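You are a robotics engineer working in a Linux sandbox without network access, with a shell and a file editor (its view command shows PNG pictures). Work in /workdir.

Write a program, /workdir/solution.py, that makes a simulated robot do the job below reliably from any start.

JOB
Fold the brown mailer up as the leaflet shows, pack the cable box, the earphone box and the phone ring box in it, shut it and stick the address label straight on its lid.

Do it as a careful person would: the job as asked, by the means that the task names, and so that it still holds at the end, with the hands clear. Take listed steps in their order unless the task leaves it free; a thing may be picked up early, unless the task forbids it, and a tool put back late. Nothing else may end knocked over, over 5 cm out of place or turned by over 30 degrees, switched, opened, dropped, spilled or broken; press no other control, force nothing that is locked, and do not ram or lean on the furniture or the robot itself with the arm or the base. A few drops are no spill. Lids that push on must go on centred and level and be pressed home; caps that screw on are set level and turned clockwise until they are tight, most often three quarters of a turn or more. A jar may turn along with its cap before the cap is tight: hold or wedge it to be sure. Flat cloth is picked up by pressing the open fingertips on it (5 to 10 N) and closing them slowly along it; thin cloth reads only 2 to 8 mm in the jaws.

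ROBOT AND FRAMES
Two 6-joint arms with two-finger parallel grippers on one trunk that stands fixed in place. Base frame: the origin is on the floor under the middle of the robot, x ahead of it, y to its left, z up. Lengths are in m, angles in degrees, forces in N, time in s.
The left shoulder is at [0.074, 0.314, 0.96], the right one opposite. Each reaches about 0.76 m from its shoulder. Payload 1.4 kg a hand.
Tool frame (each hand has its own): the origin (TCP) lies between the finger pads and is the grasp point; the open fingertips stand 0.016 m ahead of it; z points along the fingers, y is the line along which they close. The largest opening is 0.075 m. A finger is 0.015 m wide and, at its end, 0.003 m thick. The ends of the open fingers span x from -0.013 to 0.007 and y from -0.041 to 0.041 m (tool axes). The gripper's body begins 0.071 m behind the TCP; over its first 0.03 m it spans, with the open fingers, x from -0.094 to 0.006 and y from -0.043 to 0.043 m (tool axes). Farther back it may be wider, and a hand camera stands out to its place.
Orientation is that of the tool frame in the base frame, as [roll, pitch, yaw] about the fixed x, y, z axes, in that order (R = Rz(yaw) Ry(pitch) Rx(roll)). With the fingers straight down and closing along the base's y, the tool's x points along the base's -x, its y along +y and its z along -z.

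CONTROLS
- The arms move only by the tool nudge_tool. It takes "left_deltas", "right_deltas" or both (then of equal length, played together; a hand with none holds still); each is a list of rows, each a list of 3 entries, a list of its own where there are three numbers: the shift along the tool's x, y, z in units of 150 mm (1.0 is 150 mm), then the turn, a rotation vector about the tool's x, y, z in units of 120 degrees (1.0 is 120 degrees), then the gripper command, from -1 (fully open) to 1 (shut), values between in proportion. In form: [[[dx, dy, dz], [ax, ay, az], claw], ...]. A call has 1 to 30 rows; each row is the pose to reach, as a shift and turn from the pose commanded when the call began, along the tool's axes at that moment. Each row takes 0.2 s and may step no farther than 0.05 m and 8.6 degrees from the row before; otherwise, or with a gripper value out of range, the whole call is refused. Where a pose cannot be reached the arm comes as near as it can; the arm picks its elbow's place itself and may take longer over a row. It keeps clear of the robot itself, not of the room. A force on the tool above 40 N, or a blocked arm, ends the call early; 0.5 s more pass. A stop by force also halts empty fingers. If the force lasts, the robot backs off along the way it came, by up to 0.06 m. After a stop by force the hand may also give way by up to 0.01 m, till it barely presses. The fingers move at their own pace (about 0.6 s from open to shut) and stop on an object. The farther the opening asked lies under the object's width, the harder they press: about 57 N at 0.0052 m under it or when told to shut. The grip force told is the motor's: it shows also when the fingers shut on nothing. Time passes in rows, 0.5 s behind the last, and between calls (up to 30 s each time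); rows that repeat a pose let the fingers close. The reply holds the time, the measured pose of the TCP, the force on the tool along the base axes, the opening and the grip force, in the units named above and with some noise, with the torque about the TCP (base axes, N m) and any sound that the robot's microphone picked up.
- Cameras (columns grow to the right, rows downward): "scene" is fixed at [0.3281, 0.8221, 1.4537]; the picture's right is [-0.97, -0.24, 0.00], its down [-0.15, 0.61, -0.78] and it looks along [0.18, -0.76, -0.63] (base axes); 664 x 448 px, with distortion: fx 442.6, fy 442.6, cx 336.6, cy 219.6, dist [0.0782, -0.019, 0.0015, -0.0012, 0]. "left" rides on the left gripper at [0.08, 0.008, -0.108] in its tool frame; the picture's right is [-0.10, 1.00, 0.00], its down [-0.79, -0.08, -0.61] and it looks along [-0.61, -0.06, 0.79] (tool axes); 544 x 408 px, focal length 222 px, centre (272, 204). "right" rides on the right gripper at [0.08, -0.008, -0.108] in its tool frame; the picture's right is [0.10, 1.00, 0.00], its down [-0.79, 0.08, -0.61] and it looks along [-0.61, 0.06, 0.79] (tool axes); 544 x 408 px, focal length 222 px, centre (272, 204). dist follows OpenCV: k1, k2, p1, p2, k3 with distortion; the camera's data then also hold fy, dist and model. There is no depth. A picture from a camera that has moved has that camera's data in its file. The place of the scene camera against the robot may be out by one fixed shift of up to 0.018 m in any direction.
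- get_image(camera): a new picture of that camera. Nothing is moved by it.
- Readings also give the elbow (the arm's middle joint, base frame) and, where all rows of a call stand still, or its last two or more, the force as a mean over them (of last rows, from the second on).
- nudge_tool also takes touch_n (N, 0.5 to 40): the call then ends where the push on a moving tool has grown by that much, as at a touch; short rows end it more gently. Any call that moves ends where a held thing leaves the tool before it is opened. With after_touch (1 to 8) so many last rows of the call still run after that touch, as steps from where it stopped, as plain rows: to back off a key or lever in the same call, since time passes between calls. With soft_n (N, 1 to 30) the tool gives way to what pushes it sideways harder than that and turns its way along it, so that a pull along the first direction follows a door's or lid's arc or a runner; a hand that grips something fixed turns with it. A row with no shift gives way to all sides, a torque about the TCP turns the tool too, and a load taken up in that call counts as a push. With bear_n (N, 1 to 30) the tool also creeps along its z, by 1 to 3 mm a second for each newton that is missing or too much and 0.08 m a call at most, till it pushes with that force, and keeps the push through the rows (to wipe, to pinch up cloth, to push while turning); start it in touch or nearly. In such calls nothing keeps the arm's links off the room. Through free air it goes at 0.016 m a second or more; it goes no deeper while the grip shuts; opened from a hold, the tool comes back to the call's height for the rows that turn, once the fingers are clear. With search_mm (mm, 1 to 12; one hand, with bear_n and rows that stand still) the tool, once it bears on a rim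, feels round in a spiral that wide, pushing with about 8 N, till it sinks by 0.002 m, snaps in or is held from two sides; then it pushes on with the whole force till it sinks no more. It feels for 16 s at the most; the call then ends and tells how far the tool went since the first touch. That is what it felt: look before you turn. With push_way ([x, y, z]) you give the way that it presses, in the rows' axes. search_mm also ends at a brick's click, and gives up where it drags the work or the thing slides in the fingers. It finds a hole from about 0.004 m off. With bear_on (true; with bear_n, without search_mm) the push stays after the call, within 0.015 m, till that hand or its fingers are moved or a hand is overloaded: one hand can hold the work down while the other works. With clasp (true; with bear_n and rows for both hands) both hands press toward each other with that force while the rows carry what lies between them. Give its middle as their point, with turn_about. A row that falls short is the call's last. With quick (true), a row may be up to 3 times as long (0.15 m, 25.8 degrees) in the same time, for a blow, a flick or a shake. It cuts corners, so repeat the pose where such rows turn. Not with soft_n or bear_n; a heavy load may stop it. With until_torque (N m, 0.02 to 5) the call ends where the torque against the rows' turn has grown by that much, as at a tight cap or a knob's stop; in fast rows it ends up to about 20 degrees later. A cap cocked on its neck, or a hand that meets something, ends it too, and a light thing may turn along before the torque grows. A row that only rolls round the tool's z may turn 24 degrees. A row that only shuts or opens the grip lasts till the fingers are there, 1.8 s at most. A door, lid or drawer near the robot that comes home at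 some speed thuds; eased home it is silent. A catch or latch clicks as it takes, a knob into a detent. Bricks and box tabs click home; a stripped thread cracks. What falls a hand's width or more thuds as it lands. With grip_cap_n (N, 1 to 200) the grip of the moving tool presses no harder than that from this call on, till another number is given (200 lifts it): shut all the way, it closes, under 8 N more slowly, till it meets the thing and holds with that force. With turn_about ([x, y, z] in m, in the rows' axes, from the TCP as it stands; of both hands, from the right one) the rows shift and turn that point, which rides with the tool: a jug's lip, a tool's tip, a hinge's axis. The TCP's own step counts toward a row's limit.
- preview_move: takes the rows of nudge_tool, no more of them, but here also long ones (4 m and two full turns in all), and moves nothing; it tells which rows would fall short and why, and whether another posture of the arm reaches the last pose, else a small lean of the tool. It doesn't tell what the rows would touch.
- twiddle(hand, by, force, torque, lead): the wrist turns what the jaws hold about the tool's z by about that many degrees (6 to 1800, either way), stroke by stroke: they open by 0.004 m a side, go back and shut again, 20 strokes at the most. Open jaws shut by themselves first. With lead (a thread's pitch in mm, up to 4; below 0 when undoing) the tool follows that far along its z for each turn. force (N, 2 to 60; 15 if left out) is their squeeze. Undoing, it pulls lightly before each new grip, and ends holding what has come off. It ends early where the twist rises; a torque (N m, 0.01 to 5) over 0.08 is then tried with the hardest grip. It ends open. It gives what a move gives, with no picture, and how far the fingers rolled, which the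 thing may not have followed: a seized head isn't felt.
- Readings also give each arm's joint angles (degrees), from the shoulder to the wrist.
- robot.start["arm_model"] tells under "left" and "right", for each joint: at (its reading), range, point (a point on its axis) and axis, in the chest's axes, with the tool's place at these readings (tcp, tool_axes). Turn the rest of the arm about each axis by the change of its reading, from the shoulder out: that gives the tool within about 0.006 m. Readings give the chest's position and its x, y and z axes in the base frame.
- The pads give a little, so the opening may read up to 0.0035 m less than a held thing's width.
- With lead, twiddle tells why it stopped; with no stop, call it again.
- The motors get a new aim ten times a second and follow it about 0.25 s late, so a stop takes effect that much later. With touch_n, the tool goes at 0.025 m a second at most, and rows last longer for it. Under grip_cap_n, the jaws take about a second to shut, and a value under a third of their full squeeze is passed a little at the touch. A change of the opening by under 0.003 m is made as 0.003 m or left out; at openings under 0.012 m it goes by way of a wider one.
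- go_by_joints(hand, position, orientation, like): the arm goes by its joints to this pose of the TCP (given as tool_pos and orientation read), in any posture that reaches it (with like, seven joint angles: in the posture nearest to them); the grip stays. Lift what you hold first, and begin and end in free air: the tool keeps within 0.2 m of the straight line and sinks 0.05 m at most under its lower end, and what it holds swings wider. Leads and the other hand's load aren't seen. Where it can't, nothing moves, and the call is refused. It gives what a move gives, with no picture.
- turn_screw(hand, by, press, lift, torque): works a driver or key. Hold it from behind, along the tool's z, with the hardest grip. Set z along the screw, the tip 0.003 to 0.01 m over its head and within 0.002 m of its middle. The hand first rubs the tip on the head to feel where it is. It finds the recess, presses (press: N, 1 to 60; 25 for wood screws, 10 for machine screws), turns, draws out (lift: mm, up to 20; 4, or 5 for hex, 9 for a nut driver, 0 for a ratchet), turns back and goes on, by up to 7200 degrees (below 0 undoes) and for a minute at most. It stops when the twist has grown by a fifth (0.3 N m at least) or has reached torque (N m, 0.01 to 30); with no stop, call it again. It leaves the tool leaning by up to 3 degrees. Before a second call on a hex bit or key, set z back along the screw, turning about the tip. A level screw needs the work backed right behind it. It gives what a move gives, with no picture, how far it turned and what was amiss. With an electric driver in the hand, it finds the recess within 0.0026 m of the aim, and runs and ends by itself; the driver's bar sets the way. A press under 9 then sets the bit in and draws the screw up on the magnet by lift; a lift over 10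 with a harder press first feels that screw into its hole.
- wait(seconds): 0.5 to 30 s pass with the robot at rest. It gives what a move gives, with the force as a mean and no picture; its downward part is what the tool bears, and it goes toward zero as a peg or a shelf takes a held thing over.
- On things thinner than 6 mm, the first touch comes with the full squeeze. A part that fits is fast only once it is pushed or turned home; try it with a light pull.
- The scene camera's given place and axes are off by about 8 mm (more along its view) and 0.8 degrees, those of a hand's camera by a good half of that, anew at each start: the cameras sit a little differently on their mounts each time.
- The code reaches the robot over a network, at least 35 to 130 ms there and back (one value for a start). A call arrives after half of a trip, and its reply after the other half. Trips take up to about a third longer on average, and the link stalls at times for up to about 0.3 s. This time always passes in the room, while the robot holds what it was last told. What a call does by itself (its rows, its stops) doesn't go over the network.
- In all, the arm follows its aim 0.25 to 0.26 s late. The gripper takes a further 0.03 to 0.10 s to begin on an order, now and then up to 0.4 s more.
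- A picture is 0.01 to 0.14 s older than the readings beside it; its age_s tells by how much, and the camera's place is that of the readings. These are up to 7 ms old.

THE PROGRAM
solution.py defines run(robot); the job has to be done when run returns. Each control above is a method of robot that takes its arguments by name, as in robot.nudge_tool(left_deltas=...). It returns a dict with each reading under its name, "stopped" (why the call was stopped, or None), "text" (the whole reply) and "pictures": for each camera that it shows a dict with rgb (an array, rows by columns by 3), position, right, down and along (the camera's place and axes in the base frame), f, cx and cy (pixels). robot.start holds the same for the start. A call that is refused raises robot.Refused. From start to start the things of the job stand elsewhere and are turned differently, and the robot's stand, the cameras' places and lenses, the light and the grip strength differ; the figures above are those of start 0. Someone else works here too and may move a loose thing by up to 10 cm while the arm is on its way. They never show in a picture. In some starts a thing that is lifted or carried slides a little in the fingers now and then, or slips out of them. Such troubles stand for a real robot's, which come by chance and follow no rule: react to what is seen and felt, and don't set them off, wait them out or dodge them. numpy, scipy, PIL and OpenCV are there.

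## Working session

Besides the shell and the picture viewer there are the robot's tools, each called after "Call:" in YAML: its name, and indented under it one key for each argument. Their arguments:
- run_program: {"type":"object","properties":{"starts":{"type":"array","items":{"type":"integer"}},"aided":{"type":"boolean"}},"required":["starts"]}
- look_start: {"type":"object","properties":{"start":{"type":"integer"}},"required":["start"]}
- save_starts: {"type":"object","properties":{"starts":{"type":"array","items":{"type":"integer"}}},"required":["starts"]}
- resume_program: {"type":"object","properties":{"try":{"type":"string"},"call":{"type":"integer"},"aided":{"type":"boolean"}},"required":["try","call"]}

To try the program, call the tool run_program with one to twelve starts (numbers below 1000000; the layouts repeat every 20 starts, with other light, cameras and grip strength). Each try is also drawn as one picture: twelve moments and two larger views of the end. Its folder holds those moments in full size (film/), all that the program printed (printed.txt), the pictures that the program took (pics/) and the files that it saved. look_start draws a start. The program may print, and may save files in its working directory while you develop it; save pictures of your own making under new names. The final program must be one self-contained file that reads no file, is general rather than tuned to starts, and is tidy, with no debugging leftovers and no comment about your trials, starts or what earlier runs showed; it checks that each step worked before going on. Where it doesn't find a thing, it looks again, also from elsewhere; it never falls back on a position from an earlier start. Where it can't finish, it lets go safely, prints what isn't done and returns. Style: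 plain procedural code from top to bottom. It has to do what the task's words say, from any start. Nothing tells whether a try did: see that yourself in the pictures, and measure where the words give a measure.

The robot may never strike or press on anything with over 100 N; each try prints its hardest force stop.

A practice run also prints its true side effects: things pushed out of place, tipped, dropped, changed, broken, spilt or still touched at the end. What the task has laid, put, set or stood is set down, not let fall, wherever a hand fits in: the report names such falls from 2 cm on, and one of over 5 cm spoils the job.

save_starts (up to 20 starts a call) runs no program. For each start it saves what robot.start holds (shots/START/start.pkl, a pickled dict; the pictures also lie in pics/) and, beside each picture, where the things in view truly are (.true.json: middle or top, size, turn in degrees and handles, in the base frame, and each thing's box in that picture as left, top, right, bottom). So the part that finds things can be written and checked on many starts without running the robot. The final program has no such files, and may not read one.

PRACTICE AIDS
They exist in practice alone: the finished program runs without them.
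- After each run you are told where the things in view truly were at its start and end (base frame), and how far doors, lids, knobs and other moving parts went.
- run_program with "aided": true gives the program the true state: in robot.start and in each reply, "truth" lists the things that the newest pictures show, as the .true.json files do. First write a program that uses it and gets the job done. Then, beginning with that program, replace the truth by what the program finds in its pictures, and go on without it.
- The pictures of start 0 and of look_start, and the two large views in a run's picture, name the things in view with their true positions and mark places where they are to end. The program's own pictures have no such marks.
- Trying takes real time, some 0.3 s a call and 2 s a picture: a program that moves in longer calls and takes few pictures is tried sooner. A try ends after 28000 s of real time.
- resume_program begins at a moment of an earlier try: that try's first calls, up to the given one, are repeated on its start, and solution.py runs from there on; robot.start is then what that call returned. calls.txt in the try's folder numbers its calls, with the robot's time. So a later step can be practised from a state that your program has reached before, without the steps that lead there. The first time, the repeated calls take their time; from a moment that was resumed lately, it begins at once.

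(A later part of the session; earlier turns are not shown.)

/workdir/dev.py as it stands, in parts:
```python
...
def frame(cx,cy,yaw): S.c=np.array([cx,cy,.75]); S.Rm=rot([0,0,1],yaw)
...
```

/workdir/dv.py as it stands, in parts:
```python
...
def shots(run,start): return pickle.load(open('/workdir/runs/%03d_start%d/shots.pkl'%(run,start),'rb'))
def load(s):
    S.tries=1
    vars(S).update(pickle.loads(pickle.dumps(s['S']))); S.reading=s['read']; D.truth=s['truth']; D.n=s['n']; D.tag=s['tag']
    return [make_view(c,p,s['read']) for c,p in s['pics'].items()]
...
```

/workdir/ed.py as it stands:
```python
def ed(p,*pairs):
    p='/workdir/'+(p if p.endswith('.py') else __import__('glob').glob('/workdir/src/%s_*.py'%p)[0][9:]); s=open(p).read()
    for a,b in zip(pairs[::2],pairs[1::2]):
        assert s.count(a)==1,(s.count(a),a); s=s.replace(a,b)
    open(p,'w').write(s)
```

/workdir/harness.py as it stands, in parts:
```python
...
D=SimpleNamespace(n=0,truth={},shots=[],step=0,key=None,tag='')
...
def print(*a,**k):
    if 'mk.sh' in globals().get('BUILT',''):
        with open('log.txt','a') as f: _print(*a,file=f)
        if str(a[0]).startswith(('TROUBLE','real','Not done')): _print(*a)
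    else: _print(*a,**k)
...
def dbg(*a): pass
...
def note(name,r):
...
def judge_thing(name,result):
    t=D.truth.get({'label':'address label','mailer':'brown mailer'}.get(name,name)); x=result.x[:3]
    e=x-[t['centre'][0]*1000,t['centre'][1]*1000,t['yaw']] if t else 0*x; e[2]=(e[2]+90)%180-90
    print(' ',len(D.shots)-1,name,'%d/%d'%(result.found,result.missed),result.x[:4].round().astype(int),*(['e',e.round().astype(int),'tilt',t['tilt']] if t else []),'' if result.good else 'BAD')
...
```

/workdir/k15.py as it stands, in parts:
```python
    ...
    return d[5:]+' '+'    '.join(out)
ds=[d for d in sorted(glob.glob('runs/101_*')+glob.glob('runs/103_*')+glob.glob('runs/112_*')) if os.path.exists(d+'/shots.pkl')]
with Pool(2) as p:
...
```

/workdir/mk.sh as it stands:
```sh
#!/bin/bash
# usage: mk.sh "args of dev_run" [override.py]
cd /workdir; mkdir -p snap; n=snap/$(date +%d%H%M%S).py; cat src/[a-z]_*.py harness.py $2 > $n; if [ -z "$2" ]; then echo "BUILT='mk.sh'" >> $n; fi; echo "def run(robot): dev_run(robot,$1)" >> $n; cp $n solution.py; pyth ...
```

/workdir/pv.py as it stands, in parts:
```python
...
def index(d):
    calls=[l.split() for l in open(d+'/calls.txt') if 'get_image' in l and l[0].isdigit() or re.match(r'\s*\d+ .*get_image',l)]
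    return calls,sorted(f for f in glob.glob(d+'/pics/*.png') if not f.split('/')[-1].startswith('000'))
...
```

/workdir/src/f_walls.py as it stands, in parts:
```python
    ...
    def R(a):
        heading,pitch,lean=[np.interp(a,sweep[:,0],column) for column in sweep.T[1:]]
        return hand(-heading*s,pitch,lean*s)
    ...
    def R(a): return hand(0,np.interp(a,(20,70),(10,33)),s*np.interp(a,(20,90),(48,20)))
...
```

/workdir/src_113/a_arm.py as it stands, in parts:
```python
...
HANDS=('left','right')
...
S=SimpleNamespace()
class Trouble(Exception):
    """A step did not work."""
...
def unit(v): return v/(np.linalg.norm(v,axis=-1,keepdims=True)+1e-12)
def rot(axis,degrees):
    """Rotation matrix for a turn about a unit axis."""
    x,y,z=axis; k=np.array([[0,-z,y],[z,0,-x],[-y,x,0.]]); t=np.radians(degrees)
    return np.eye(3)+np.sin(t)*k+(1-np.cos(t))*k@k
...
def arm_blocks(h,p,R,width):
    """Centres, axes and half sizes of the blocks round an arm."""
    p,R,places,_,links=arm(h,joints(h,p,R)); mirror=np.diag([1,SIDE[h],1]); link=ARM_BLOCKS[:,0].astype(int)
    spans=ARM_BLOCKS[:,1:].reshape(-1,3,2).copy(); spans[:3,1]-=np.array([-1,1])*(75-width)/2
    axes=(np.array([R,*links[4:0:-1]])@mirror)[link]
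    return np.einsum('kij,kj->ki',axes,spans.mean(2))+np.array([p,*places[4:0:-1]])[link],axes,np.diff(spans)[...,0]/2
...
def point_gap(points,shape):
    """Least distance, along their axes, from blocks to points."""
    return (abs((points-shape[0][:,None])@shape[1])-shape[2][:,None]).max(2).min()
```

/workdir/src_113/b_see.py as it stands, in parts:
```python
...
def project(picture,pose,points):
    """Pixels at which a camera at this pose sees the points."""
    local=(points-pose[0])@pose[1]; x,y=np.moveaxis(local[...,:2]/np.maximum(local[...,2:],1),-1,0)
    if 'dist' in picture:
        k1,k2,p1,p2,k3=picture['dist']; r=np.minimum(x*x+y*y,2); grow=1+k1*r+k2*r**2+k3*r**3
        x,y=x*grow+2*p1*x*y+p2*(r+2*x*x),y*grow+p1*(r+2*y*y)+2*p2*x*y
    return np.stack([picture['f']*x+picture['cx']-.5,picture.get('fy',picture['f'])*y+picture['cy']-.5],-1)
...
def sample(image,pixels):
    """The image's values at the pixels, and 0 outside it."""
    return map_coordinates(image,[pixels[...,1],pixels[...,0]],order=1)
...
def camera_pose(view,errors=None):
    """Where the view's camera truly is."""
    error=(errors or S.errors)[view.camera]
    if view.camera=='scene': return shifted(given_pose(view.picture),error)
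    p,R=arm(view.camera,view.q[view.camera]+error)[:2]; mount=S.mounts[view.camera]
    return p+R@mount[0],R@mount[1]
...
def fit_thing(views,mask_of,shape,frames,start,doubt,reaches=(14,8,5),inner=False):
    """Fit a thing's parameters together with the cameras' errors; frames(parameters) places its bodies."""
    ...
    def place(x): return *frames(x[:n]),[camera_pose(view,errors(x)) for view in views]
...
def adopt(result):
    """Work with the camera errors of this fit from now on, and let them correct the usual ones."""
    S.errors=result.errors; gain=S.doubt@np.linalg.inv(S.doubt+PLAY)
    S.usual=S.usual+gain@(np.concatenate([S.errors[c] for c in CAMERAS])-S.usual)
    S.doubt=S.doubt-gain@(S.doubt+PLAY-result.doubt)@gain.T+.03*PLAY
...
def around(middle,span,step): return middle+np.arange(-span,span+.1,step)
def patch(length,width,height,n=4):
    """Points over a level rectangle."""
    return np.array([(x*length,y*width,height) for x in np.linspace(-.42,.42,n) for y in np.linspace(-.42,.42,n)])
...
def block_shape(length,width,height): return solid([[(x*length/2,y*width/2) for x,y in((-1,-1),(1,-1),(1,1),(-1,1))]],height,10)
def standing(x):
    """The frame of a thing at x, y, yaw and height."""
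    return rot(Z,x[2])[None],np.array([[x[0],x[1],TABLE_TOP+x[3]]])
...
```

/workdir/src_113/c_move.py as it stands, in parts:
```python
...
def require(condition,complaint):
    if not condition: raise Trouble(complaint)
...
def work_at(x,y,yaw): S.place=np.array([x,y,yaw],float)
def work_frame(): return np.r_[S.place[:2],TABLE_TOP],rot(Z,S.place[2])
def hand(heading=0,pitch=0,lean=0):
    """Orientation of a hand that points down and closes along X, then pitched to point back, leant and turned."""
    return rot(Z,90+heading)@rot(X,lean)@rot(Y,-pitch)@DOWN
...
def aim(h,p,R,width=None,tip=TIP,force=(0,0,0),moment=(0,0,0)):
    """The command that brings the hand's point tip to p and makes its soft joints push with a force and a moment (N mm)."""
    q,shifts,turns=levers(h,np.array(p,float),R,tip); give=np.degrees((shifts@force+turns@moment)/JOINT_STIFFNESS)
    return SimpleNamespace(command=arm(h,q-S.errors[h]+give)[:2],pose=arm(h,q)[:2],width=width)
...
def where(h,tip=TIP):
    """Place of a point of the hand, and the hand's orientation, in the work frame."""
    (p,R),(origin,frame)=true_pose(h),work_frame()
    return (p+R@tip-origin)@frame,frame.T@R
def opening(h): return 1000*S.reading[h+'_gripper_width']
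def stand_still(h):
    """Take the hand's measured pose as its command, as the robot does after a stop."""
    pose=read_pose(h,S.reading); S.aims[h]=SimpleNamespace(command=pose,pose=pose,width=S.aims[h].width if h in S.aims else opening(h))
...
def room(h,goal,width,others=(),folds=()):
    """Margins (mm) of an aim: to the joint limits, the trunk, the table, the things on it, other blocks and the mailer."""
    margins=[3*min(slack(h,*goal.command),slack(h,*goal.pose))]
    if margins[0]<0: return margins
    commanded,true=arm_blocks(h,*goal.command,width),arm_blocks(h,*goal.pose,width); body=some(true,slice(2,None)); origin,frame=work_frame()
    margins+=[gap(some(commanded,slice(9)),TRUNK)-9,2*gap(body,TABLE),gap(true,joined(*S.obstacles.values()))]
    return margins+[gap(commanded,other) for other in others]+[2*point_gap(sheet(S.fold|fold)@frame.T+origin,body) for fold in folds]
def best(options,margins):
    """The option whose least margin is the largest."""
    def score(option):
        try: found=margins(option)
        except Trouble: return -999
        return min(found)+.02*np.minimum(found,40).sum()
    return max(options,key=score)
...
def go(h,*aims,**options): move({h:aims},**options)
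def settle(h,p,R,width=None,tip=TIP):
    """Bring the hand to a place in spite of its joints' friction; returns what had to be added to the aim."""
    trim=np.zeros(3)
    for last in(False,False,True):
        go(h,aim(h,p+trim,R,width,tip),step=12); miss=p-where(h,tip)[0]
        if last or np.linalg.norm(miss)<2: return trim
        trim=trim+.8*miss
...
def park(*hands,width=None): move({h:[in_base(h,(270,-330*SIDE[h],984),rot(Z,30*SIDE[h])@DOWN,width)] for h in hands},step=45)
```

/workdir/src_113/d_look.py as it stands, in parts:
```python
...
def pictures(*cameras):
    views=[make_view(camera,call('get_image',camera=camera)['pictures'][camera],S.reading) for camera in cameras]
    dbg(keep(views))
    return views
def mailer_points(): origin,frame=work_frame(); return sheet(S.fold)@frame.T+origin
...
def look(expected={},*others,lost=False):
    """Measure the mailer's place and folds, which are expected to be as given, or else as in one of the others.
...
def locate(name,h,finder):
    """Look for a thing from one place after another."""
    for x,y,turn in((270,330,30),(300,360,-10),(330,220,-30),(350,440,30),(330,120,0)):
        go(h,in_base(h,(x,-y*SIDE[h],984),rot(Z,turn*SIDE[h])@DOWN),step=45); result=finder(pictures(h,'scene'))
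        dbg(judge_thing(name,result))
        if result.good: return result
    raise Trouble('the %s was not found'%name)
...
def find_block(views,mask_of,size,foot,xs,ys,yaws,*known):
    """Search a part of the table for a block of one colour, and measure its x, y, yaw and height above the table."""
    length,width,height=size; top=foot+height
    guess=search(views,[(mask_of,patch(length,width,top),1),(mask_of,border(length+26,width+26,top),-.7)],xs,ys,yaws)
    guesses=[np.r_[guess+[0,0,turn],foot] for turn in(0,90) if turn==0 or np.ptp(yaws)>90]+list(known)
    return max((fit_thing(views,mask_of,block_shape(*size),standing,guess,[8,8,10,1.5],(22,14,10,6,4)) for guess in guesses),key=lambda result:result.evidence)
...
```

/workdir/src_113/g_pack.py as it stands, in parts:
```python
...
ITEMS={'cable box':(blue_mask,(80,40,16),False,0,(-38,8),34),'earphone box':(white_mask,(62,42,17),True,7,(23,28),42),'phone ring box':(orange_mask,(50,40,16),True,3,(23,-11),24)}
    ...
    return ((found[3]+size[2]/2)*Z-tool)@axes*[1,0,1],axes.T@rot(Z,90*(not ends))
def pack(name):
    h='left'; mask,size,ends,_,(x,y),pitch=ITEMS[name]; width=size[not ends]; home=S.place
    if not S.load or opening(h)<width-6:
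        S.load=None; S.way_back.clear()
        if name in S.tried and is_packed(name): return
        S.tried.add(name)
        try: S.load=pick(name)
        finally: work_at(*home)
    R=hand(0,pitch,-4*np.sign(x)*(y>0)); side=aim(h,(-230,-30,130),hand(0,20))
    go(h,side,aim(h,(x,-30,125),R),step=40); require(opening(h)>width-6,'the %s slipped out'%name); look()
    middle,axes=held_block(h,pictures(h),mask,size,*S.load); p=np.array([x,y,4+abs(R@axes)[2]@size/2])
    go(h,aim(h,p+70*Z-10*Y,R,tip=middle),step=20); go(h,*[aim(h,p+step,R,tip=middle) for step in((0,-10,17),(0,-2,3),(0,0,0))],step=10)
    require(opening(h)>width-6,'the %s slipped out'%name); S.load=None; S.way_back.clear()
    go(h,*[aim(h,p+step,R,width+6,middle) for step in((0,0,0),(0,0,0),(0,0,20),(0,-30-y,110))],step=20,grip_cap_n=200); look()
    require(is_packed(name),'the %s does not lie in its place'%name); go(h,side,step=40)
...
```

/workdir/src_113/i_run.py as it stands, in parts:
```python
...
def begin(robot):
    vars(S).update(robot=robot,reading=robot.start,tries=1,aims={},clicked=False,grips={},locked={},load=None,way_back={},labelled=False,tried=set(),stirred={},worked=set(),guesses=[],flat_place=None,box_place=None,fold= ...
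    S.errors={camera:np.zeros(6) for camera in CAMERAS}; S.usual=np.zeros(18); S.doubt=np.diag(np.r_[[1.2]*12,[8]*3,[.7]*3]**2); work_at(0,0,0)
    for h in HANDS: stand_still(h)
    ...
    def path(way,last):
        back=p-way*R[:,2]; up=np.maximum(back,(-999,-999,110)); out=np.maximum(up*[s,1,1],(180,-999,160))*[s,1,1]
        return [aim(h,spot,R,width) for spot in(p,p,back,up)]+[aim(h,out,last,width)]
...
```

```bash
cd /workdir && python3 - <<'EOF'
from ed import ed
ed('g','def pick(name):','''def find_near(views,name,place,*known):
    result=find_block(views,*ITEMS[name][:2],4,around(place[0],108,9),around(place[1],108,9),range(0,180,15),*known)
    result.good=result.good or result.found>max(11,result.missed)
    return result
def make_room(name,views,found,R):
    """Where another box lies in the fingers' way, slide one of the two off under a fingertip; tells whether it did."""
    h='left'; _,size,ends,ahead,*_=ITEMS[name]; origin,frame=work_frame(); tray=(S.obstacles['tray'][0][0]-origin)@frame
    for other in[other for other in ITEMS if other not in S.tried]:
        result,other_size=find_near(views,other,found),ITEMS[other][1]; (turn,),(foot,)=standing(result.x)
        x,y,_=((block_shape(*other_size).pieces[:,0]@turn.T+foot-origin)@frame).T
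        if result.good and((abs(abs(x)-size[not ends]/2-10)<11)&(abs(y+ahead+6)<20)).any():
            top=(foot-origin)@frame+other_size[2]*Z; apart=unit(top*[1,1,0])
            p,way=min((top,apart),((found[3]+size[2])*Z,-apart),key=lambda option:np.linalg.norm(option[0]+22*option[1]-tray))
            dbg(print('   make room',other,result.found,result.missed,top.round(),p.round()))
            go(h,aim(h,p+20*Z,R,0)); go(h,aim(h,p,R,force=-5*Z),aim(h,p+22*way,R,force=2*way-5*Z),step=4); go(h,aim(h,p+22*way+25*Z,R),step=10)
            return True
    return False
def pick(name):''',
"""    for _ in range(4):
        p=np.array([0,-ahead""","""    for _ in range(6):
        p=np.array([0,-ahead""",
"""        result=find_block(pictures(h,'scene'),mask,size,4,around(found[0],108,9),around(found[1],108,9),range(0,180,15),found)
""","""        views=pictures(h,'scene'); result=find_near(views,name,found,found)
""",
"require(result.good or result.found>max(11,result.missed),'the %s was not seen from close by'%name)","require(result.good,'the %s was not seen from close by'%name)",
"""found=found+change
        if np.linalg.norm(change[:3])<10: break
        go(h,high)
    work_at(*found[:2],yaw+change[2]); p[2]""","""found=found+change; work_at(*found[:2],yaw+change[2])
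        if np.linalg.norm(change[:3])<10 and not make_room(name,views,found,R): break
        go(h,high)
    p[2]""")
EOF
cat > k18.py <<'EOF'
from dv import *
import dv
from multiprocessing import Pool
def job(d):
    sh=pickle.load(open(d+'/shots.pkl','rb')); out=[]
    for i,s in enumerate(sh):
        if s['tag']!='pick<pack': continue
        views=load(s); name=[n for n in ITEMS if n in S.tried][-1]; found=np.r_[S.place[:2],0,4]; yaw=S.place[2]
        res=find_near(views,name,found); adopt(res); found=res.x; size,ends,ahead=ITEMS[name][1:4]
        work_at(*found[:2],yaw+((found[2]-90*ends-yaw)%180-90)); origin,frame=work_frame()
        for other in ITEMS:
            if other in S.tried: continue
            r=find_near(views,other,found); (turn,),(foot,)=standing(r.x)
            x,y,_=((block_shape(*ITEMS[other][1]).pieces[:,0]@turn.T+foot-origin)@frame).T
            m=np.maximum(abs(abs(x)-size[not ends]/2-10)-11,abs(y+ahead+6)-20).min()
            t=s['truth'][other]['centre']; e=np.linalg.norm((r.x[:2]-found[:2])-(np.array(t[:2])-s['truth'][name]['centre'][:2])*1000)
            out.append('%s>%s %d/%d%s m%.0f e%.0f'%(name[0],other[0],r.found,r.missed,'' if r.good else '!',m,e))
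    return d[5:]+' '+' | '.join(out)
ds=[d for d in sorted(glob.glob('runs/103_*')+glob.glob('runs/112_*')) if os.path.exists(d+'/shots.pkl')]
with Pool(2) as p:
    for o in p.map(job,ds): print(o)
EOF
OMP_NUM_THREADS=1 python3 k18.py
```

```text
103_start103 c>e 36/12 m13 e1 | c>p 0/8! m57 e204 | e>p 24/0 m19 e1
103_start114 c>e 41/5 m11 e2 | c>p 4/5! m74 e299 | e>p 24/0 m23 e4
103_start200 c>e 45/2 m13 e2 | c>p 37/0 m94 e2 | e>p 44/1 m47 e1
103_start202 c>e 18/6 m15 e4 | c>p 27/0 m95 e3 | e>p 33/1 m46 e2
103_start207 
103_start209 
103_start211 c>e 41/7 m13 e4 | c>p 41/0 m91 e6 | e>p 22/0 m20 e1
103_start212 c>e 24/4 m12 e2 | c>p 29/0 m95 e5 | e>p 21/0 m17 e4
103_start213 c>e 34/7 m14 e3 | c>p 23/1 m93 e3 | e>p 23/0 m96 e5 | e>p 20/3 m91 e11
103_start215 c>e 26/3 m15 e3 | c>p 0/5! m52 e182 | e>p 27/0 m51 e4 | e>p 27/0 m51 e4
103_start216 c>e 23/1 m15 e6 | c>p 9/16! m54 e34 | e>p 40/0 m51 e4
103_start219 c>e 47/0 m11 e2 | c>p 0/5! m55 e246 | e>p 44/1 m49 e2
112_start200 c>e 42/4 m13 e2 | c>p 39/0 m94 e1 | e>p 43/1 m47 e1
112_start207 c>e 15/7 m13 e0 | c>p 19/0 m93 e1 | e>p 14/0 m18 e2
112_start209 c>e 15/7 m14 e3 | c>p 0/0! m57 e159 | e>p 17/0 m17 e3
112_start216 c>e 22/2 m14 e5 | c>p 11/11! m64 e23 | e>p 39/0 m52 e4
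112_start301 c>e 19/5 m13 e1 | c>p 27/12 m83 e7 | e>p 28/0 m18 e2
112_start304 c>e 14/5 m13 e3 | c>p 0/1! m41 e109 | e>p 36/1 m45 e2
112_start305 c>e 47/1 m11 e1 | c>p 40/0 m94 e1 | e>p 36/0 m21 e1
112_start306 c>e 21/0 m10 e6 | c>p 0/7! m65 e157 | e>p 25/1 m17 e4
112_start308 c>e 24/0 m15 e18 | c>p 27/0 m93 e16 | e>p 34/2 m47 e1
112_start310 c>e 43/5 m13 e2 | c>p 39/0 m95 e2 | e>p 45/1 m49 e2
112_start317 c>e 33/3 m15 e2 | c>p 42/0 m94 e1 | e>p 45/1 m47 e1
112_start318 c>e 41/1 m10 e6 | c>p 0/3! m48 e245 | c>e 44/0 m10 e6 | c>p 0/13! m45 e236 | e>p 0/12! m11 e178 | e>p 0/12! m63 e249
```

```bash
cd /workdir && ./mk.sh 17,True
```

```text
(no output)
```

Call:
run_program:
  starts: [409]
  aided: true

```text
start 409: the program ran to its end; ended at 636 s after 723 calls; force stops 0; side effects: none; picture: runs/118_start409/film.png
truly, at the start (base frame, m): brown mailer middle [0.324, -0.079, 0.751], turned -93.0 degrees; cable box middle [0.395, 0.192, 0.762], turned -175.0 degrees; brown mailer inside top [0.328, -0.079, 0.753], turned -93.0 degrees; earphone box middle [0.392, 0.27, 0.762], turned 177.0 degrees; phone ring box middle [0.39, 0.348, 0.762], turned -172.0 degrees; address label middle [0.411, -0.415, 0.825], turned -90.0 degrees; brown mailer right outer wall middle [0.317, -0.196, 0.751], turned to -0.0 degrees (shut 90.0, open 0.0); picking tray middle [0.392, 0.27, 0.757], turned -178.0 degrees; brown mailer right front ear middle [0.239, -0.182, 0.751], turned to -0.0 degrees (shut 90.0, open 0.0); brown mailer front wall middle [0.244, -0.074, 0.751], turned to 0.0 degrees (shut 90.0, open 0.0); brown mailer left inner wall middle [0.334, 0.102, 0.751], turned to -0.0 degrees (shut 90.0, open 0.0); brown mailer right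 wall top middle [0.315, -0.229, 0.751], turned to -0.0 degrees (shut 90.0, open 0.0); brown mailer right back ear middle [0.397, -0.191, 0.751], turned to 0.0 degrees (shut 90.0, open 0.0); brown mailer back wall middle [0.404, -0.084, 0.751], turned to -0.0 degrees (shut 90.0, open 0.0); brown mailer left wall top middle [0.332, 0.071, 0.751], turned to -0.0 degrees (shut 90.0, open 0.0); brown mailer right inner wall middle [0.313, -0.26, 0.751], turned to -0.0 degrees (shut 90.0, open 0.0)
truly, at the end (base frame, m): brown mailer middle [0.407, -0.07, 0.751], turned -99.0 degrees; cable box middle [0.415, -0.033, 0.761], turned 171.0 degrees; brown mailer inside top [0.411, -0.071, 0.753], turned -99.0 degrees; earphone box middle [0.43, -0.097, 0.761], turned -98.0 degrees; phone ring box middle [0.389, -0.091, 0.761], turned 82.0 degrees; address label middle [0.411, -0.415, 0.825], turned -90.0 degrees; brown mailer left lid wing middle [0.472, 0.019, 0.86], turned to -0.0 degrees (shut 90.0, open 0.0); brown mailer left wall top middle [0.419, 0.014, 0.81], turned to 84.1 degrees (shut 90.0, open 0.0); picking tray middle [0.392, 0.27, 0.757], turned -178.0 degrees; brown mailer left outer wall middle [0.42, 0.018, 0.781], turned to 89.5 degrees (shut 90.0, open 0.0); brown mailer left inner wall middle [0.419, 0.011, 0.782], turned to 95.1 degrees (shut 90.0, open 0.0); left drawer of the table middle [0.398, 0.21, 0.655], slid to 0.0 (shut 0.0, open 0.31); brown mailer lid middle [0.457, -0.078, 0.859], turned to -0.8 degrees (shut 90.0, open 0.0); brown mailer tuck flap middle [0.458, -0.078, 0.935], turned to 0.9 degrees (shut 90.0, open 0.0); brown mailer front wall middle [0.356, -0.062, 0.78], turned to 90.7 degrees (shut 90.0, open 0.0); brown mailer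 right lid wing middle [0.443, -0.175, 0.86], turned to -1.3 degrees (shut 90.0, open 0.0)
truly, parts that move: brown mailer right outer wall turns from 90 (shut) to 0 (open) degrees: -0 at the start, -0 to 90.5 on the way, 89.5 at the end; brown mailer right front ear turns from 90 (shut) to 0 (open) degrees: -0 at the start, -1.2 to 172 on the way, 89.5 at the end; brown mailer front wall turns from 90 (shut) to 0 (open) degrees: 0 at the start, -1.8 to 97.6 on the way, 90.7 at the end; brown mailer left inner wall turns from 90 (shut) to 0 (open) degrees: -0 at the start, -0 to 103.7 on the way, 95.1 at the end; brown mailer right wall top turns from 90 (shut) to 0 (open) degrees: -0 at the start, -0 to 98.7 on the way, 89 at the end; brown mailer right back ear turns from 90 (shut) to 0 (open) degrees: 0 at the start, -76.2 to 172 on the way, 89.5 at the end; brown mailer back wall turns from 90 (shut) to 0 (open) degrees: -0 at the start, -0 to 161.8 on the way, 90.4 at the end; brown mailer left wall top turns from 90 (shut) to 0 (open) degrees: -0 at the start, -0.1 to 86 on the way, 84.1 at the end
real 1547 s, began 02:19:26
```

```bash
cd /workdir && grep "peek.*push_flap" runs/118_start409/log.txt; sed -n '/== 14/,$p' runs/118_start409/log.txt | cut -c1-150; grep -E "make_room" runs/118_start409/trace.txt | cut -c1-60
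```

```text
   peek 14 push_flap [343 -80 -86] z751 tilt 0 back=76 lid=10
== 14 ready_box call 584 t 539
  50 carry 111/2 [406 -69 -99] e [-7 -5  0] 
== 15 pack cable box call 601 t 552
  52 cable box 45/0 [390 189   3   5] e [-5 -3 -2] tilt 0 
  53 cable box 36/0 [389 189   4   4] e [-6 -3 -1] tilt 0 
  55 held  16/0 [-1.1  1.5  1.1]
  57 cable box 15/14 [412 -39 -10   3] e [-3 -6 -1] tilt 0 BAD
== 16 pack earphone box call 643 t 577
  58 earphone box 43/0 [389 266  -3   5] e [-3 -4  0] tilt 0 
  59 earphone box 38/0 [388 266  -4   6] e [-4 -4 -1] tilt 0 
  61 held  15/0 [1.4 2.5 3.5]
  63 earphone box 18/6 [ 423 -101 -100    3] e [-6 -4 -2] tilt 0 BAD
== 17 pack phone ring box call 683 t 605
  64 phone ring box 40/0 [387 344   7   5] e [-3 -4 -1] tilt 0 
  65 phone ring box 30/0 [386 345   7   5] e [-4 -3 -1] tilt 0 
  67 held  12/0 [ 1.3 -0.5 -1.9]
  69 phone ring box 14/11 [ 384  -96 -100    3] e [-5 -5 -2] tilt 0 BAD
== 18 end call 723 t 635
real 1547 s, began 02:19:26
```

```bash
cd /workdir && f=$(ls -t st/n_55[12].*.pkl | head -1); echo $f; cat > x1.py <<EOF
def restore(robot):
    begin(robot); note('start',robot.start)
    st,D.n,k,D.truth=pickle.load(open('/workdir/$f','rb')); vars(S).update(st)
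    for h in HANDS: S.aims[h].width=opening(h); stand_still(h)
    park(*HANDS); look()
    return k
STEPS=[(globals()[f.__name__],*a) for f,*a in STEPS]
EOF
./mk.sh 17,True x1.py; tail -3 runs/113_start409/calls.txt
```

```text
st/n_551.90_0_0.pkl
655 589.5 s nudge_tool
656 589.5 s preview_move
657 591.5 s nudge_tool
```

Call:
resume_program:
  try: "113_start409"
  call: 657
  aided: true

```text
start 409: the program ran to its end; ended at 743 s after 218 calls; force stops 0; side effects: ob tray was pushed out of place; picture: runs/119_start409/film.png
truly, at the start (base frame, m): brown mailer middle [0.324, -0.079, 0.751], turned -93.0 degrees; cable box middle [0.395, 0.192, 0.762], turned -175.0 degrees; brown mailer inside top [0.328, -0.079, 0.753], turned -93.0 degrees; earphone box middle [0.392, 0.27, 0.762], turned 177.0 degrees; phone ring box middle [0.39, 0.348, 0.762], turned -172.0 degrees; address label middle [0.411, -0.415, 0.825], turned -90.0 degrees; brown mailer right outer wall middle [0.317, -0.196, 0.751], turned to -0.0 degrees (shut 90.0, open 0.0); picking tray middle [0.392, 0.27, 0.757], turned -178.0 degrees; brown mailer right front ear middle [0.239, -0.182, 0.751], turned to -0.0 degrees (shut 90.0, open 0.0); brown mailer front wall middle [0.244, -0.074, 0.751], turned to 0.0 degrees (shut 90.0, open 0.0); brown mailer left inner wall middle [0.334, 0.102, 0.751], turned to -0.0 degrees (shut 90.0, open 0.0); brown mailer right wall top middle [0.315, -0.229, 0.751], turned to -0.0 degrees (shut 90.0, open 0.0); brown mailer right back ear middle [0.397, -0.191, 0.751], turned to 0.0 degrees (shut 90.0, open 0.0); brown mailer back wall middle [0.404, -0.084, 0.751], turned to -0.0 degrees (shut 90.0, open 0.0); brown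 mailer left wall top middle [0.332, 0.071, 0.751], turned to -0.0 degrees (shut 90.0, open 0.0); brown mailer right inner wall middle [0.313, -0.26, 0.751], turned to -0.0 degrees (shut 90.0, open 0.0)
truly, at the end (base frame, m): brown mailer middle [0.407, -0.069, 0.751], turned -98.0 degrees; cable box middle [0.42, -0.031, 0.761], turned 172.0 degrees; brown mailer inside top [0.411, -0.07, 0.753], turned -98.0 degrees; earphone box middle [0.432, -0.095, 0.761], turned -98.0 degrees; phone ring box middle [0.391, -0.09, 0.761], turned -99.0 degrees; address label middle [0.411, -0.415, 0.825], turned -90.0 degrees; brown mailer left lid wing middle [0.472, 0.02, 0.86], turned to -0.0 degrees (shut 90.0, open 0.0); brown mailer left wall top middle [0.419, 0.015, 0.81], turned to 85.0 degrees (shut 90.0, open 0.0); brown mailer left outer wall middle [0.42, 0.018, 0.781], turned to 89.5 degrees (shut 90.0, open 0.0); brown mailer left inner wall middle [0.419, 0.011, 0.782], turned to 94.3 degrees (shut 90.0, open 0.0); picking tray middle [0.443, 0.316, 0.757], turned -173.0 degrees; left drawer of the table middle [0.398, 0.21, 0.655], slid to 0.0 (shut 0.0, open 0.31); brown mailer lid middle [0.458, -0.077, 0.859], turned to -0.9 degrees (shut 90.0, open 0.0); brown mailer tuck flap middle [0.458, -0.077, 0.935], turned to 0.9 degrees (shut 90.0, open 0.0); brown mailer front wall middle [0.356, -0.062, 0.78], turned to 90.5 degrees (shut 90.0, open 0.0); brown mailer right lid wing middle [0.444, -0.174, 0.86], turned to -1.3 degrees (shut 90.0, open 0.0)
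truly, parts that move: brown mailer right outer wall turns from 90 (shut) to 0 (open) degrees: -0 at the start, -0 to 90.8 on the way, 89.5 at the end; brown mailer right front ear turns from 90 (shut) to 0 (open) degrees: -0 at the start, -1.4 to 172 on the way, 89.5 at the end; brown mailer front wall turns from 90 (shut) to 0 (open) degrees: 0 at the start, 0 to 97.4 on the way, 90.5 at the end; brown mailer left inner wall turns from 90 (shut) to 0 (open) degrees: -0 at the start, -0.1 to 108.6 on the way, 94.3 at the end; brown mailer right wall top turns from 90 (shut) to 0 (open) degrees: -0 at the start, -0 to 98.7 on the way, 94 at the end; brown mailer right back ear turns from 90 (shut) to 0 (open) degrees: 0 at the start, -76.3 to 172 on the way, 89.5 at the end; brown mailer back wall turns from 90 (shut) to 0 (open) degrees: -0 at the start, -0 to 161.8 on the way, 90.5 at the end; brown mailer left wall top turns from 90 (shut) to 0 (open) degrees: -0 at the start, -0.1 to 87.5 on the way, 85 at the end
  0 restore 162/1 [407 -69 -99] e [-7 -5  0] front=90(+4) back=91(-2) rbe=90(+0) rfe=90(+0) ro=90(+1) rt=94(-9) ri=85(+10) 
== 15 pack cable box call 607 t 594
  1 cable box 38/0 [406 182  -1   5] e [-5 -4 -1] tilt 0 
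  2 cable box 29/1 [407 182  -1   4] e [-4 -4 -1] tilt 0 
   make room earphone box 22 0 [-44.  25.  21.] [-44.  25.  21.]
  3 cable box 26/0 [424 197   1   5] e [-5 -3  0] tilt 0 
  4 cable box 28/0 [425 196   1   5] e [-4 -4  0] tilt 0 
   make room earphone box 22 0 [-47.  24.  21.] [-47.  24.  21.]
  5 cable box 28/0 [441 210   3   5] e [-6 -4  0] tilt 0 
  6 cable box 34/0 [441 209   2   4] e [-6 -5 -1] tilt 0 
   make room earphone box 22 0 [-49.  26.  21.] [-49.  26.  21.]
  7 cable box 24/0 [457 227   4   4] e [-6 -4 -1] tilt 0 
  8 pack 144/1 [407 -69 -99] e [-7 -5  0] lo=90(+1) lt=85(+0) li=94(+1) 
  9 held  16/0 [-5.1  3.7  1.6]
  11 cable box 17/12 [414 -37  -9   3] e [-6 -6 -1] tilt 0 BAD
== 16 pack earphone box call 707 t 661
  12 earphone box 28/0 [486 277   7   4] e [-3 -4  0] tilt 0 
  13 earphone box 39/2 [485 277   6   6] e [-4 -4 -1] tilt 0 
pack, try 1: the earphone box slipped out.
   snag ['pack:906', 'require:372']
   peek 14 snag [407 -69 -99] z751 tilt 0
   sync [1. 0. 0.] [-1.  0.  1.]
  16 earphone box 7/39 [428 -94 -98   3] e [ -49 -385   58] tilt 0 BAD
  17 earphone box 48/0 [474 286  24   4] e [-3 -5  0] tilt 0 
  18 earphone box 38/2 [473 286  24   6] e [-4 -5  0] tilt 0 
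  20 held  15/0 [0.8 1.4 2.5]
  22 earphone box 18/6 [ 422 -100 -100    3] e [-6 -5 -1] tilt 0 BAD
== 17 pack phone ring box call 779 t 716
  23 phone ring box 34/0 [428 390  16   4] e [-3 -4  1] tilt 0 
  24 phone ring box 32/0 [428 390  15   5] e [-3 -4  0] tilt 0 
  26 held  14/0 [ 1.9 -1.1 -2.5]
  27 pack 107/2 [407 -69 -98] e [-7 -6 -1] front=90(-1) 
  28 phone ring box 14/11 [ 385  -94 -100    3] e [-6 -4 -1] tilt 0 BAD
== 18 end call 819 t 743
real 214 s, began 03:08:17
```

```bash
cd /workdir && python3 - <<'EOF'
s=open('src/g_pack.py').read()
a=s.index('def make_room('); b=s.index('def pack(name):')
new='''def in_the_way(name,views):
    """The box, if any, that lies where a finger is to go, and its direction from the box that is to be taken."""
    _,size,ends,ahead,*_=ITEMS[name]; origin,frame=work_frame()
    for other in[*ITEMS][[*ITEMS].index(name)+1:]:
        result=find_near(views,other,origin); (turn,),(foot,)=standing(result.x)
        x,y,_=((block_shape(*ITEMS[other][1]).pieces[:,0]@turn.T+foot-origin)@frame).T
        if result.good and((abs(abs(x)-size[not ends]/2-10)<11)&(abs(y+ahead+6)<20)).any(): return other,unit((foot-origin)*[1,1,0])
def set_aside(name,direction):
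    h='left'; p,R,_=grip(name); spot=p+24*direction@work_frame()[1]; width=min(opening(h)+10,75)
    dbg(print('   set aside',name,direction))
    go(h,aim(h,p+3*Z,R),aim(h,spot+3*Z,R),aim(h,spot,R),step=8)
    go(h,*[aim(h,spot+up,R,width) for up in(0*Z,0*Z,30*Z,80*Z-40*R[:,2])],step=20,grip_cap_n=200)
def grip(name):
    """Close the left hand on a box; returns the fingertips' place, the hand's orientation and the box's middle."""
    h='left'; mask,size,ends,ahead,_,wanted=ITEMS[name]; width=size[not ends]; card=mailer_points()
    found=locate(name,h,lambda views:find_block(views,mask,size,4,range(190,700,9),range(0,620,9),range(0,180,15))).x
    def margins(option):
        work_at(*found[:2],option[0]); R=hand(0,option[1])
        aims=[aim(h,p+up,R) for up in(0*Z,30*Z-50*R[:,2],90*Z-50*R[:,2])]
        return [min(*room(h,goal,width+20)[:2],point_gap(card,arm_blocks(h,*goal.pose,width+20))) for goal in aims]+[60-2*abs(option[1]-wanted)]
    for _ in range(5):
        p=np.array([0,-ahead,found[3]+6])
        yaw,pitch=best([(found[2]+turn-90*ends,pitch) for turn in(-90,90) for pitch in range(wanted-20,38,5)],margins)
        work_at(*found[:2],yaw); R=hand(0,pitch); high=aim(h,p+30*Z-50*R[:,2],R,min(width+24,75))
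        go(h,high,step=40); go(h,aim(h,p+30*Z,R),step=20); views=pictures(h,'scene'); result=find_near(views,name,found,found)
        dbg(judge_thing(name,result))
        require(result.good,'the %s was not seen from close by'%name); adopt(result)
        change=result.x-found; change[2]=(change[2]+90)%180-90; found=found+change; work_at(*found[:2],yaw+change[2])
        neighbour=in_the_way(name,views)
        if np.linalg.norm(change[:3])<10 and not neighbour: break
        go(h,high)
        if neighbour: set_aside(*neighbour)
    else: raise Trouble('the %s does not lie free'%name)
    p[2]=found[3]+6; trim=settle(h,p+20*Z,R)*[1,1,0]; go(h,aim(h,p+trim,R),step=8); go(h,*[aim(h,p+trim,R,0)]*2,grip_cap_n=12)
    require(abs(opening(h)-width+1)<4,'the %s is not between the fingers'%name)
    return p,R,(found[3]+size[2]/2)*Z
def pick(name):
    """Lift a box out of the tray; returns its middle and its axes in the tool frame."""
    h='left'; p,R,middle=grip(name); tool,axes=where(h,0*Z); ends=ITEMS[name][2]
    way=[aim(h,p+up,R) for up in(0*Z,30*Z,80*Z-40*R[:,2])]; S.way_back[h]=way[::-1]; go(h,*way[1:],step=25)
    return (middle-tool)@axes*[1,0,1],axes.T@rot(Z,90*(not ends))
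'''
open('src/g_pack.py','w').write(s[:a]+new+s[b:])
EOF
cat > k19.py <<'EOF'
from dv import *
def job(d):
    sh=pickle.load(open(d+'/shots.pkl','rb')); out=[]
    for i,s in enumerate(sh):
        if not s['tag'].startswith('is_packed'): continue
        views=load(s); name=[n for n in ITEMS if n in S.tried][-1]
        mask,size,ends,_,spot,_=ITEMS[name]; origin,frame=work_frame(); wanted=np.r_[(origin+frame@[*spot,0])[:2],S.place[2]+90*(not ends),3]
        r=fit_thing(views,mask,block_shape(*size),standing,wanted,[5,5,6,1],(18,10,6)); (turn,),(foot,)=standing(r.x)
        cov=[(sample(mask(v),project(v.picture,camera_pose(v),patch(*size,7)@turn.T+foot))>0).mean() for v in views]
        t=s['truth'][name]['centre']; there=np.linalg.norm(np.array(t[:2])*1000-wanted[:2])<40
        out.append('%s%s %d %.2f %.2f'%(name[0],'' if there else '(NO)',r.found,*cov))
    return d[5:]+' '+' | '.join(out)
for d in sorted(glob.glob('runs/101_*')+glob.glob('runs/103_*')+glob.glob('runs/112_*')+glob.glob('runs/119_*')):
    if os.path.exists(d+'/shots.pkl'): print(job(d))
EOF
python3 k19.py | grep "|"
```

```text
101_start22 c 16 0.43 0.04 | e 38 1.00 1.00 | p 32 0.61 1.00
101_start24 c 16 0.45 0.00 | e(NO) 0 0.00 0.00 | e(NO) 3 0.00 0.00
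101_start27 c 15 0.55 0.00 | e 17 0.96 0.29 | p 9 0.78 0.00
101_start29 c 14 0.55 0.00 | e 17 1.00 0.14 | p 11 0.57 0.00
101_start31 c 15 0.55 0.00 | e 36 1.00 1.00 | p 32 0.43 1.00
101_start32 c 14 0.49 0.00 | e 17 1.00 0.12 | p 11 0.78 0.00
101_start33 c 15 0.49 0.00 | e 16 0.86 0.04 | p 11 0.59 0.02
101_start34 c 14 0.45 0.00 | e 17 1.00 0.33 | p 13 0.78 0.00
101_start36 c 23 0.45 0.16 | e 30 1.00 0.69 | p 19 0.71 0.47
101_start37 c 15 0.53 0.00 | e 38 1.00 1.00 | p 33 0.71 1.00
101_start39 c 16 0.55 0.02 | e 35 0.98 1.00 | p 27 0.63 0.92
103_start103 c 25 0.47 0.31 | e 32 0.96 0.98 | p 31 0.51 1.00
103_start114 c 16 0.51 0.00 | e 19 0.88 0.08 | p 13 0.76 0.00
103_start200 c 20 0.47 0.08 | e 46 1.00 1.00 | p 40 0.51 1.00
103_start202 c 17 0.65 0.08 | e 17 0.84 0.35 | p 11 0.53 0.00
103_start211 c 14 0.53 0.00 | e 39 1.00 1.00 | p 29 0.61 0.96
103_start212 c 24 0.41 0.37 | e 38 1.00 1.00 | p 32 0.73 1.00
103_start213 c 18 0.45 0.08 | e 35 0.98 1.00 | p 16 0.65 0.61
103_start215 c 17 0.55 0.00 | e(NO) 0 0.00 0.00 | e 19 1.00 0.20 | p 11 0.78 0.00
103_start216 c 17 0.53 0.00 | e 24 1.00 0.24 | p 12 0.71 0.00
103_start219 c 14 0.55 0.00 | e 32 1.00 1.00 | p 34 0.63 1.00
112_start200 c 21 0.39 0.08 | e 44 1.00 1.00 | p 39 0.59 1.00
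112_start207 c 16 0.55 0.00 | e 26 1.00 0.39 | p 10 0.76 0.00
112_start209 c 16 0.49 0.02 | e 18 0.96 0.88 | p 17 0.67 0.67
112_start216 c 17 0.47 0.00 | e 25 1.00 0.41 | p 11 0.69 0.00
112_start301 c 14 0.57 0.00 | e 35 0.98 1.00 | p 29 0.65 0.94
112_start304 c 16 0.47 0.00 | e 17 1.00 0.33 | p 11 0.73 0.00
112_start305 c 14 0.45 0.00 | e 17 1.00 0.02 | p 10 0.73 0.00
112_start306 c 28 0.47 0.43 | e 35 1.00 1.00 | p 32 0.73 1.00
112_start308 c 20 0.57 0.16 | e 22 1.00 0.29 | p 12 0.76 0.06
112_start310 c 14 0.49 0.00 | e 17 0.86 0.00 | p 10 0.57 0.00
112_start317 c 25 0.45 0.18 | e 37 0.96 1.00 | p 34 0.55 1.00
112_start318 c 15 0.47 0.10 | e 19 1.00 0.41 | p 11 0.76 0.00
119_start409 c 17 0.55 0.04 | e(NO) 7 0.00 0.00 | e 18 1.00 0.69 | p 14 0.78 0.51
```

```bash
cd /workdir && cat src/g_pack.py && ls runs | tail -20
```

```text
"## Packing"
"# Each box: its colour, its size, whether it is taken by its ends, how far ahead of the fingers its middle is, its place in the mailer and the hand's pitch there."
ITEMS={'cable box':(blue_mask,(80,40,16),False,0,(-38,8),34),'earphone box':(white_mask,(62,42,17),True,7,(23,28),42),'phone ring box':(orange_mask,(50,40,16),True,3,(23,-11),24)}
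def ready_box():
    """Stand the box where it can be packed, far enough from the tray for the hand to work there."""
    def hardest(): return [('left',aim('left',(23,y,8),hand(0,pitch),width)) for y,pitch,width in((-14,28,56),(12,42,68))]+[('left',wall_grip('left',50,back)) for back in(0,75)]
    centres,axes,halves=S.obstacles['tray']
    shift_box(clear_place((385,400),range(-80,80,10),(-90,-100,-110),{},hardest,(centres,axes,halves+[70,70,250])))
def find_near(views,name,place,*known):
    result=find_block(views,*ITEMS[name][:2],4,around(place[0],108,9),around(place[1],108,9),range(0,180,15),*known)
    result.good=result.good or result.found>max(11,result.missed)
    return result
def in_the_way(name,views):
    """The box, if any, that lies where a finger is to go, and its direction from the box that is to be taken."""
    _,size,ends,ahead,*_=ITEMS[name]; origin,frame=work_frame()
    for other in[*ITEMS][[*ITEMS].index(name)+1:]:
        result=find_near(views,other,origin); (turn,),(foot,)=standing(result.x)
        x,y,_=((block_shape(*ITEMS[other][1]).pieces[:,0]@turn.T+foot-origin)@frame).T
        if result.good and((abs(abs(x)-size[not ends]/2-10)<11)&(abs(y+ahead+6)<20)).any(): return other,unit((foot-origin)*[1,1,0])
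def set_aside(name,direction):
    h='left'; p,R,_=grip(name); spot=p+24*direction@work_frame()[1]; width=min(opening(h)+10,75)
    dbg(print('   set aside',name,direction))
    go(h,aim(h,p+3*Z,R),aim(h,spot+3*Z,R),aim(h,spot,R),step=8)
    go(h,*[aim(h,spot+up,R,width) for up in(0*Z,0*Z,30*Z,80*Z-40*R[:,2])],step=20,grip_cap_n=200)
def grip(name):
    """Close the left hand on a box; returns the fingertips' place, the hand's orientation and the box's middle."""
    h='left'; mask,size,ends,ahead,_,wanted=ITEMS[name]; width=size[not ends]; card=mailer_points()
    found=locate(name,h,lambda views:find_block(views,mask,size,4,range(190,700,9),range(0,620,9),range(0,180,15))).x
    def margins(option):
        work_at(*found[:2],option[0]); R=hand(0,option[1])
        aims=[aim(h,p+up,R) for up in(0*Z,30*Z-50*R[:,2],90*Z-50*R[:,2])]
        return [min(*room(h,goal,width+20)[:2],point_gap(card,arm_blocks(h,*goal.pose,width+20))) for goal in aims]+[60-2*abs(option[1]-wanted)]
    for _ in range(5):
        p=np.array([0,-ahead,found[3]+6])
        yaw,pitch=best([(found[2]+turn-90*ends,pitch) for turn in(-90,90) for pitch in range(wanted-20,38,5)],margins)
        work_at(*found[:2],yaw); R=hand(0,pitch); high=aim(h,p+30*Z-50*R[:,2],R,min(width+24,75))
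        go(h,high,step=40); go(h,aim(h,p+30*Z,R),step=20); views=pictures(h,'scene'); result=find_near(views,name,found,found)
        dbg(judge_thing(name,result))
        require(result.good,'the %s was not seen from close by'%name); adopt(result)
        change=result.x-found; change[2]=(change[2]+90)%180-90; found=found+change; work_at(*found[:2],yaw+change[2])
        neighbour=in_the_way(name,views)
        if np.linalg.norm(change[:3])<10 and not neighbour: break
        go(h,high)
        if neighbour: set_aside(*neighbour)
    else: raise Trouble('the %s does not lie free'%name)
    p[2]=found[3]+6; trim=settle(h,p+20*Z,R)*[1,1,0]; go(h,aim(h,p+trim,R),step=8); go(h,*[aim(h,p+trim,R,0)]*2,grip_cap_n=12)
    require(abs(opening(h)-width+1)<4,'the %s is not between the fingers'%name)
    return p,R,(found[3]+size[2]/2)*Z
def pick(name):
    """Lift a box out of the tray; returns its middle and its axes in the tool frame."""
    h='left'; p,R,middle=grip(name); tool,axes=where(h,0*Z); ends=ITEMS[name][2]
    way=[aim(h,p+up,R) for up in(0*Z,30*Z,80*Z-40*R[:,2])]; S.way_back[h]=way[::-1]; go(h,*way[1:],step=25)
    return (middle-tool)@axes*[1,0,1],axes.T@rot(Z,90*(not ends))
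def pack(name):
    h='left'; mask,size,ends,_,(x,y),pitch=ITEMS[name]; width=size[not ends]; home=S.place
    if not S.load or opening(h)<width-6:
        S.load=None; S.way_back.clear()
        if name in S.tried and is_packed(name): return
        S.tried.add(name)
        try: S.load=pick(name)
        finally: work_at(*home)
    R=hand(0,pitch,-4*np.sign(x)*(y>0)); side=aim(h,(-230,-30,130),hand(0,20))
    go(h,side,aim(h,(x,-30,125),R),step=40); require(opening(h)>width-6,'the %s slipped out'%name); look()
    middle,axes=held_block(h,pictures(h),mask,size,*S.load); p=np.array([x,y,4+abs(R@axes)[2]@size/2])
    go(h,aim(h,p+70*Z-10*Y,R,tip=middle),step=20); go(h,*[aim(h,p+step,R,tip=middle) for step in((0,-10,17),(0,-2,3),(0,0,0))],step=10)
    require(opening(h)>width-6,'the %s slipped out'%name); S.load=None; S.way_back.clear()
    go(h,*[aim(h,p+step,R,width+6,middle) for step in((0,0,0),(0,0,0),(0,0,20),(0,-30-y,110))],step=20,grip_cap_n=200); look()
    require(is_packed(name),'the %s does not lie in its place'%name); go(h,side,step=40)
def is_packed(name):
    mask,size,ends,_,spot,_=ITEMS[name]; origin,frame=work_frame(); wanted=np.r_[(origin+frame@[*spot,0])[:2],S.place[2]+90*(not ends),3]
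    result=fit_thing(pictures('left','scene'),mask,block_shape(*size),standing,wanted,[5,5,6,1],(18,10,6))
    dbg(judge_thing(name,result))
    return result.found>=8 and(abs(result.x-wanted)<(12,12,20,6)).all()
112_start318
113_start400
113_start402
113_start405
113_start407
113_start409
113_start411
113_start412
113_start413
113_start416
113_start417
113_start418
113_start419
114_start411
114_start419
115_start411
116_start411
117_start306
118_start409
119_start409
```

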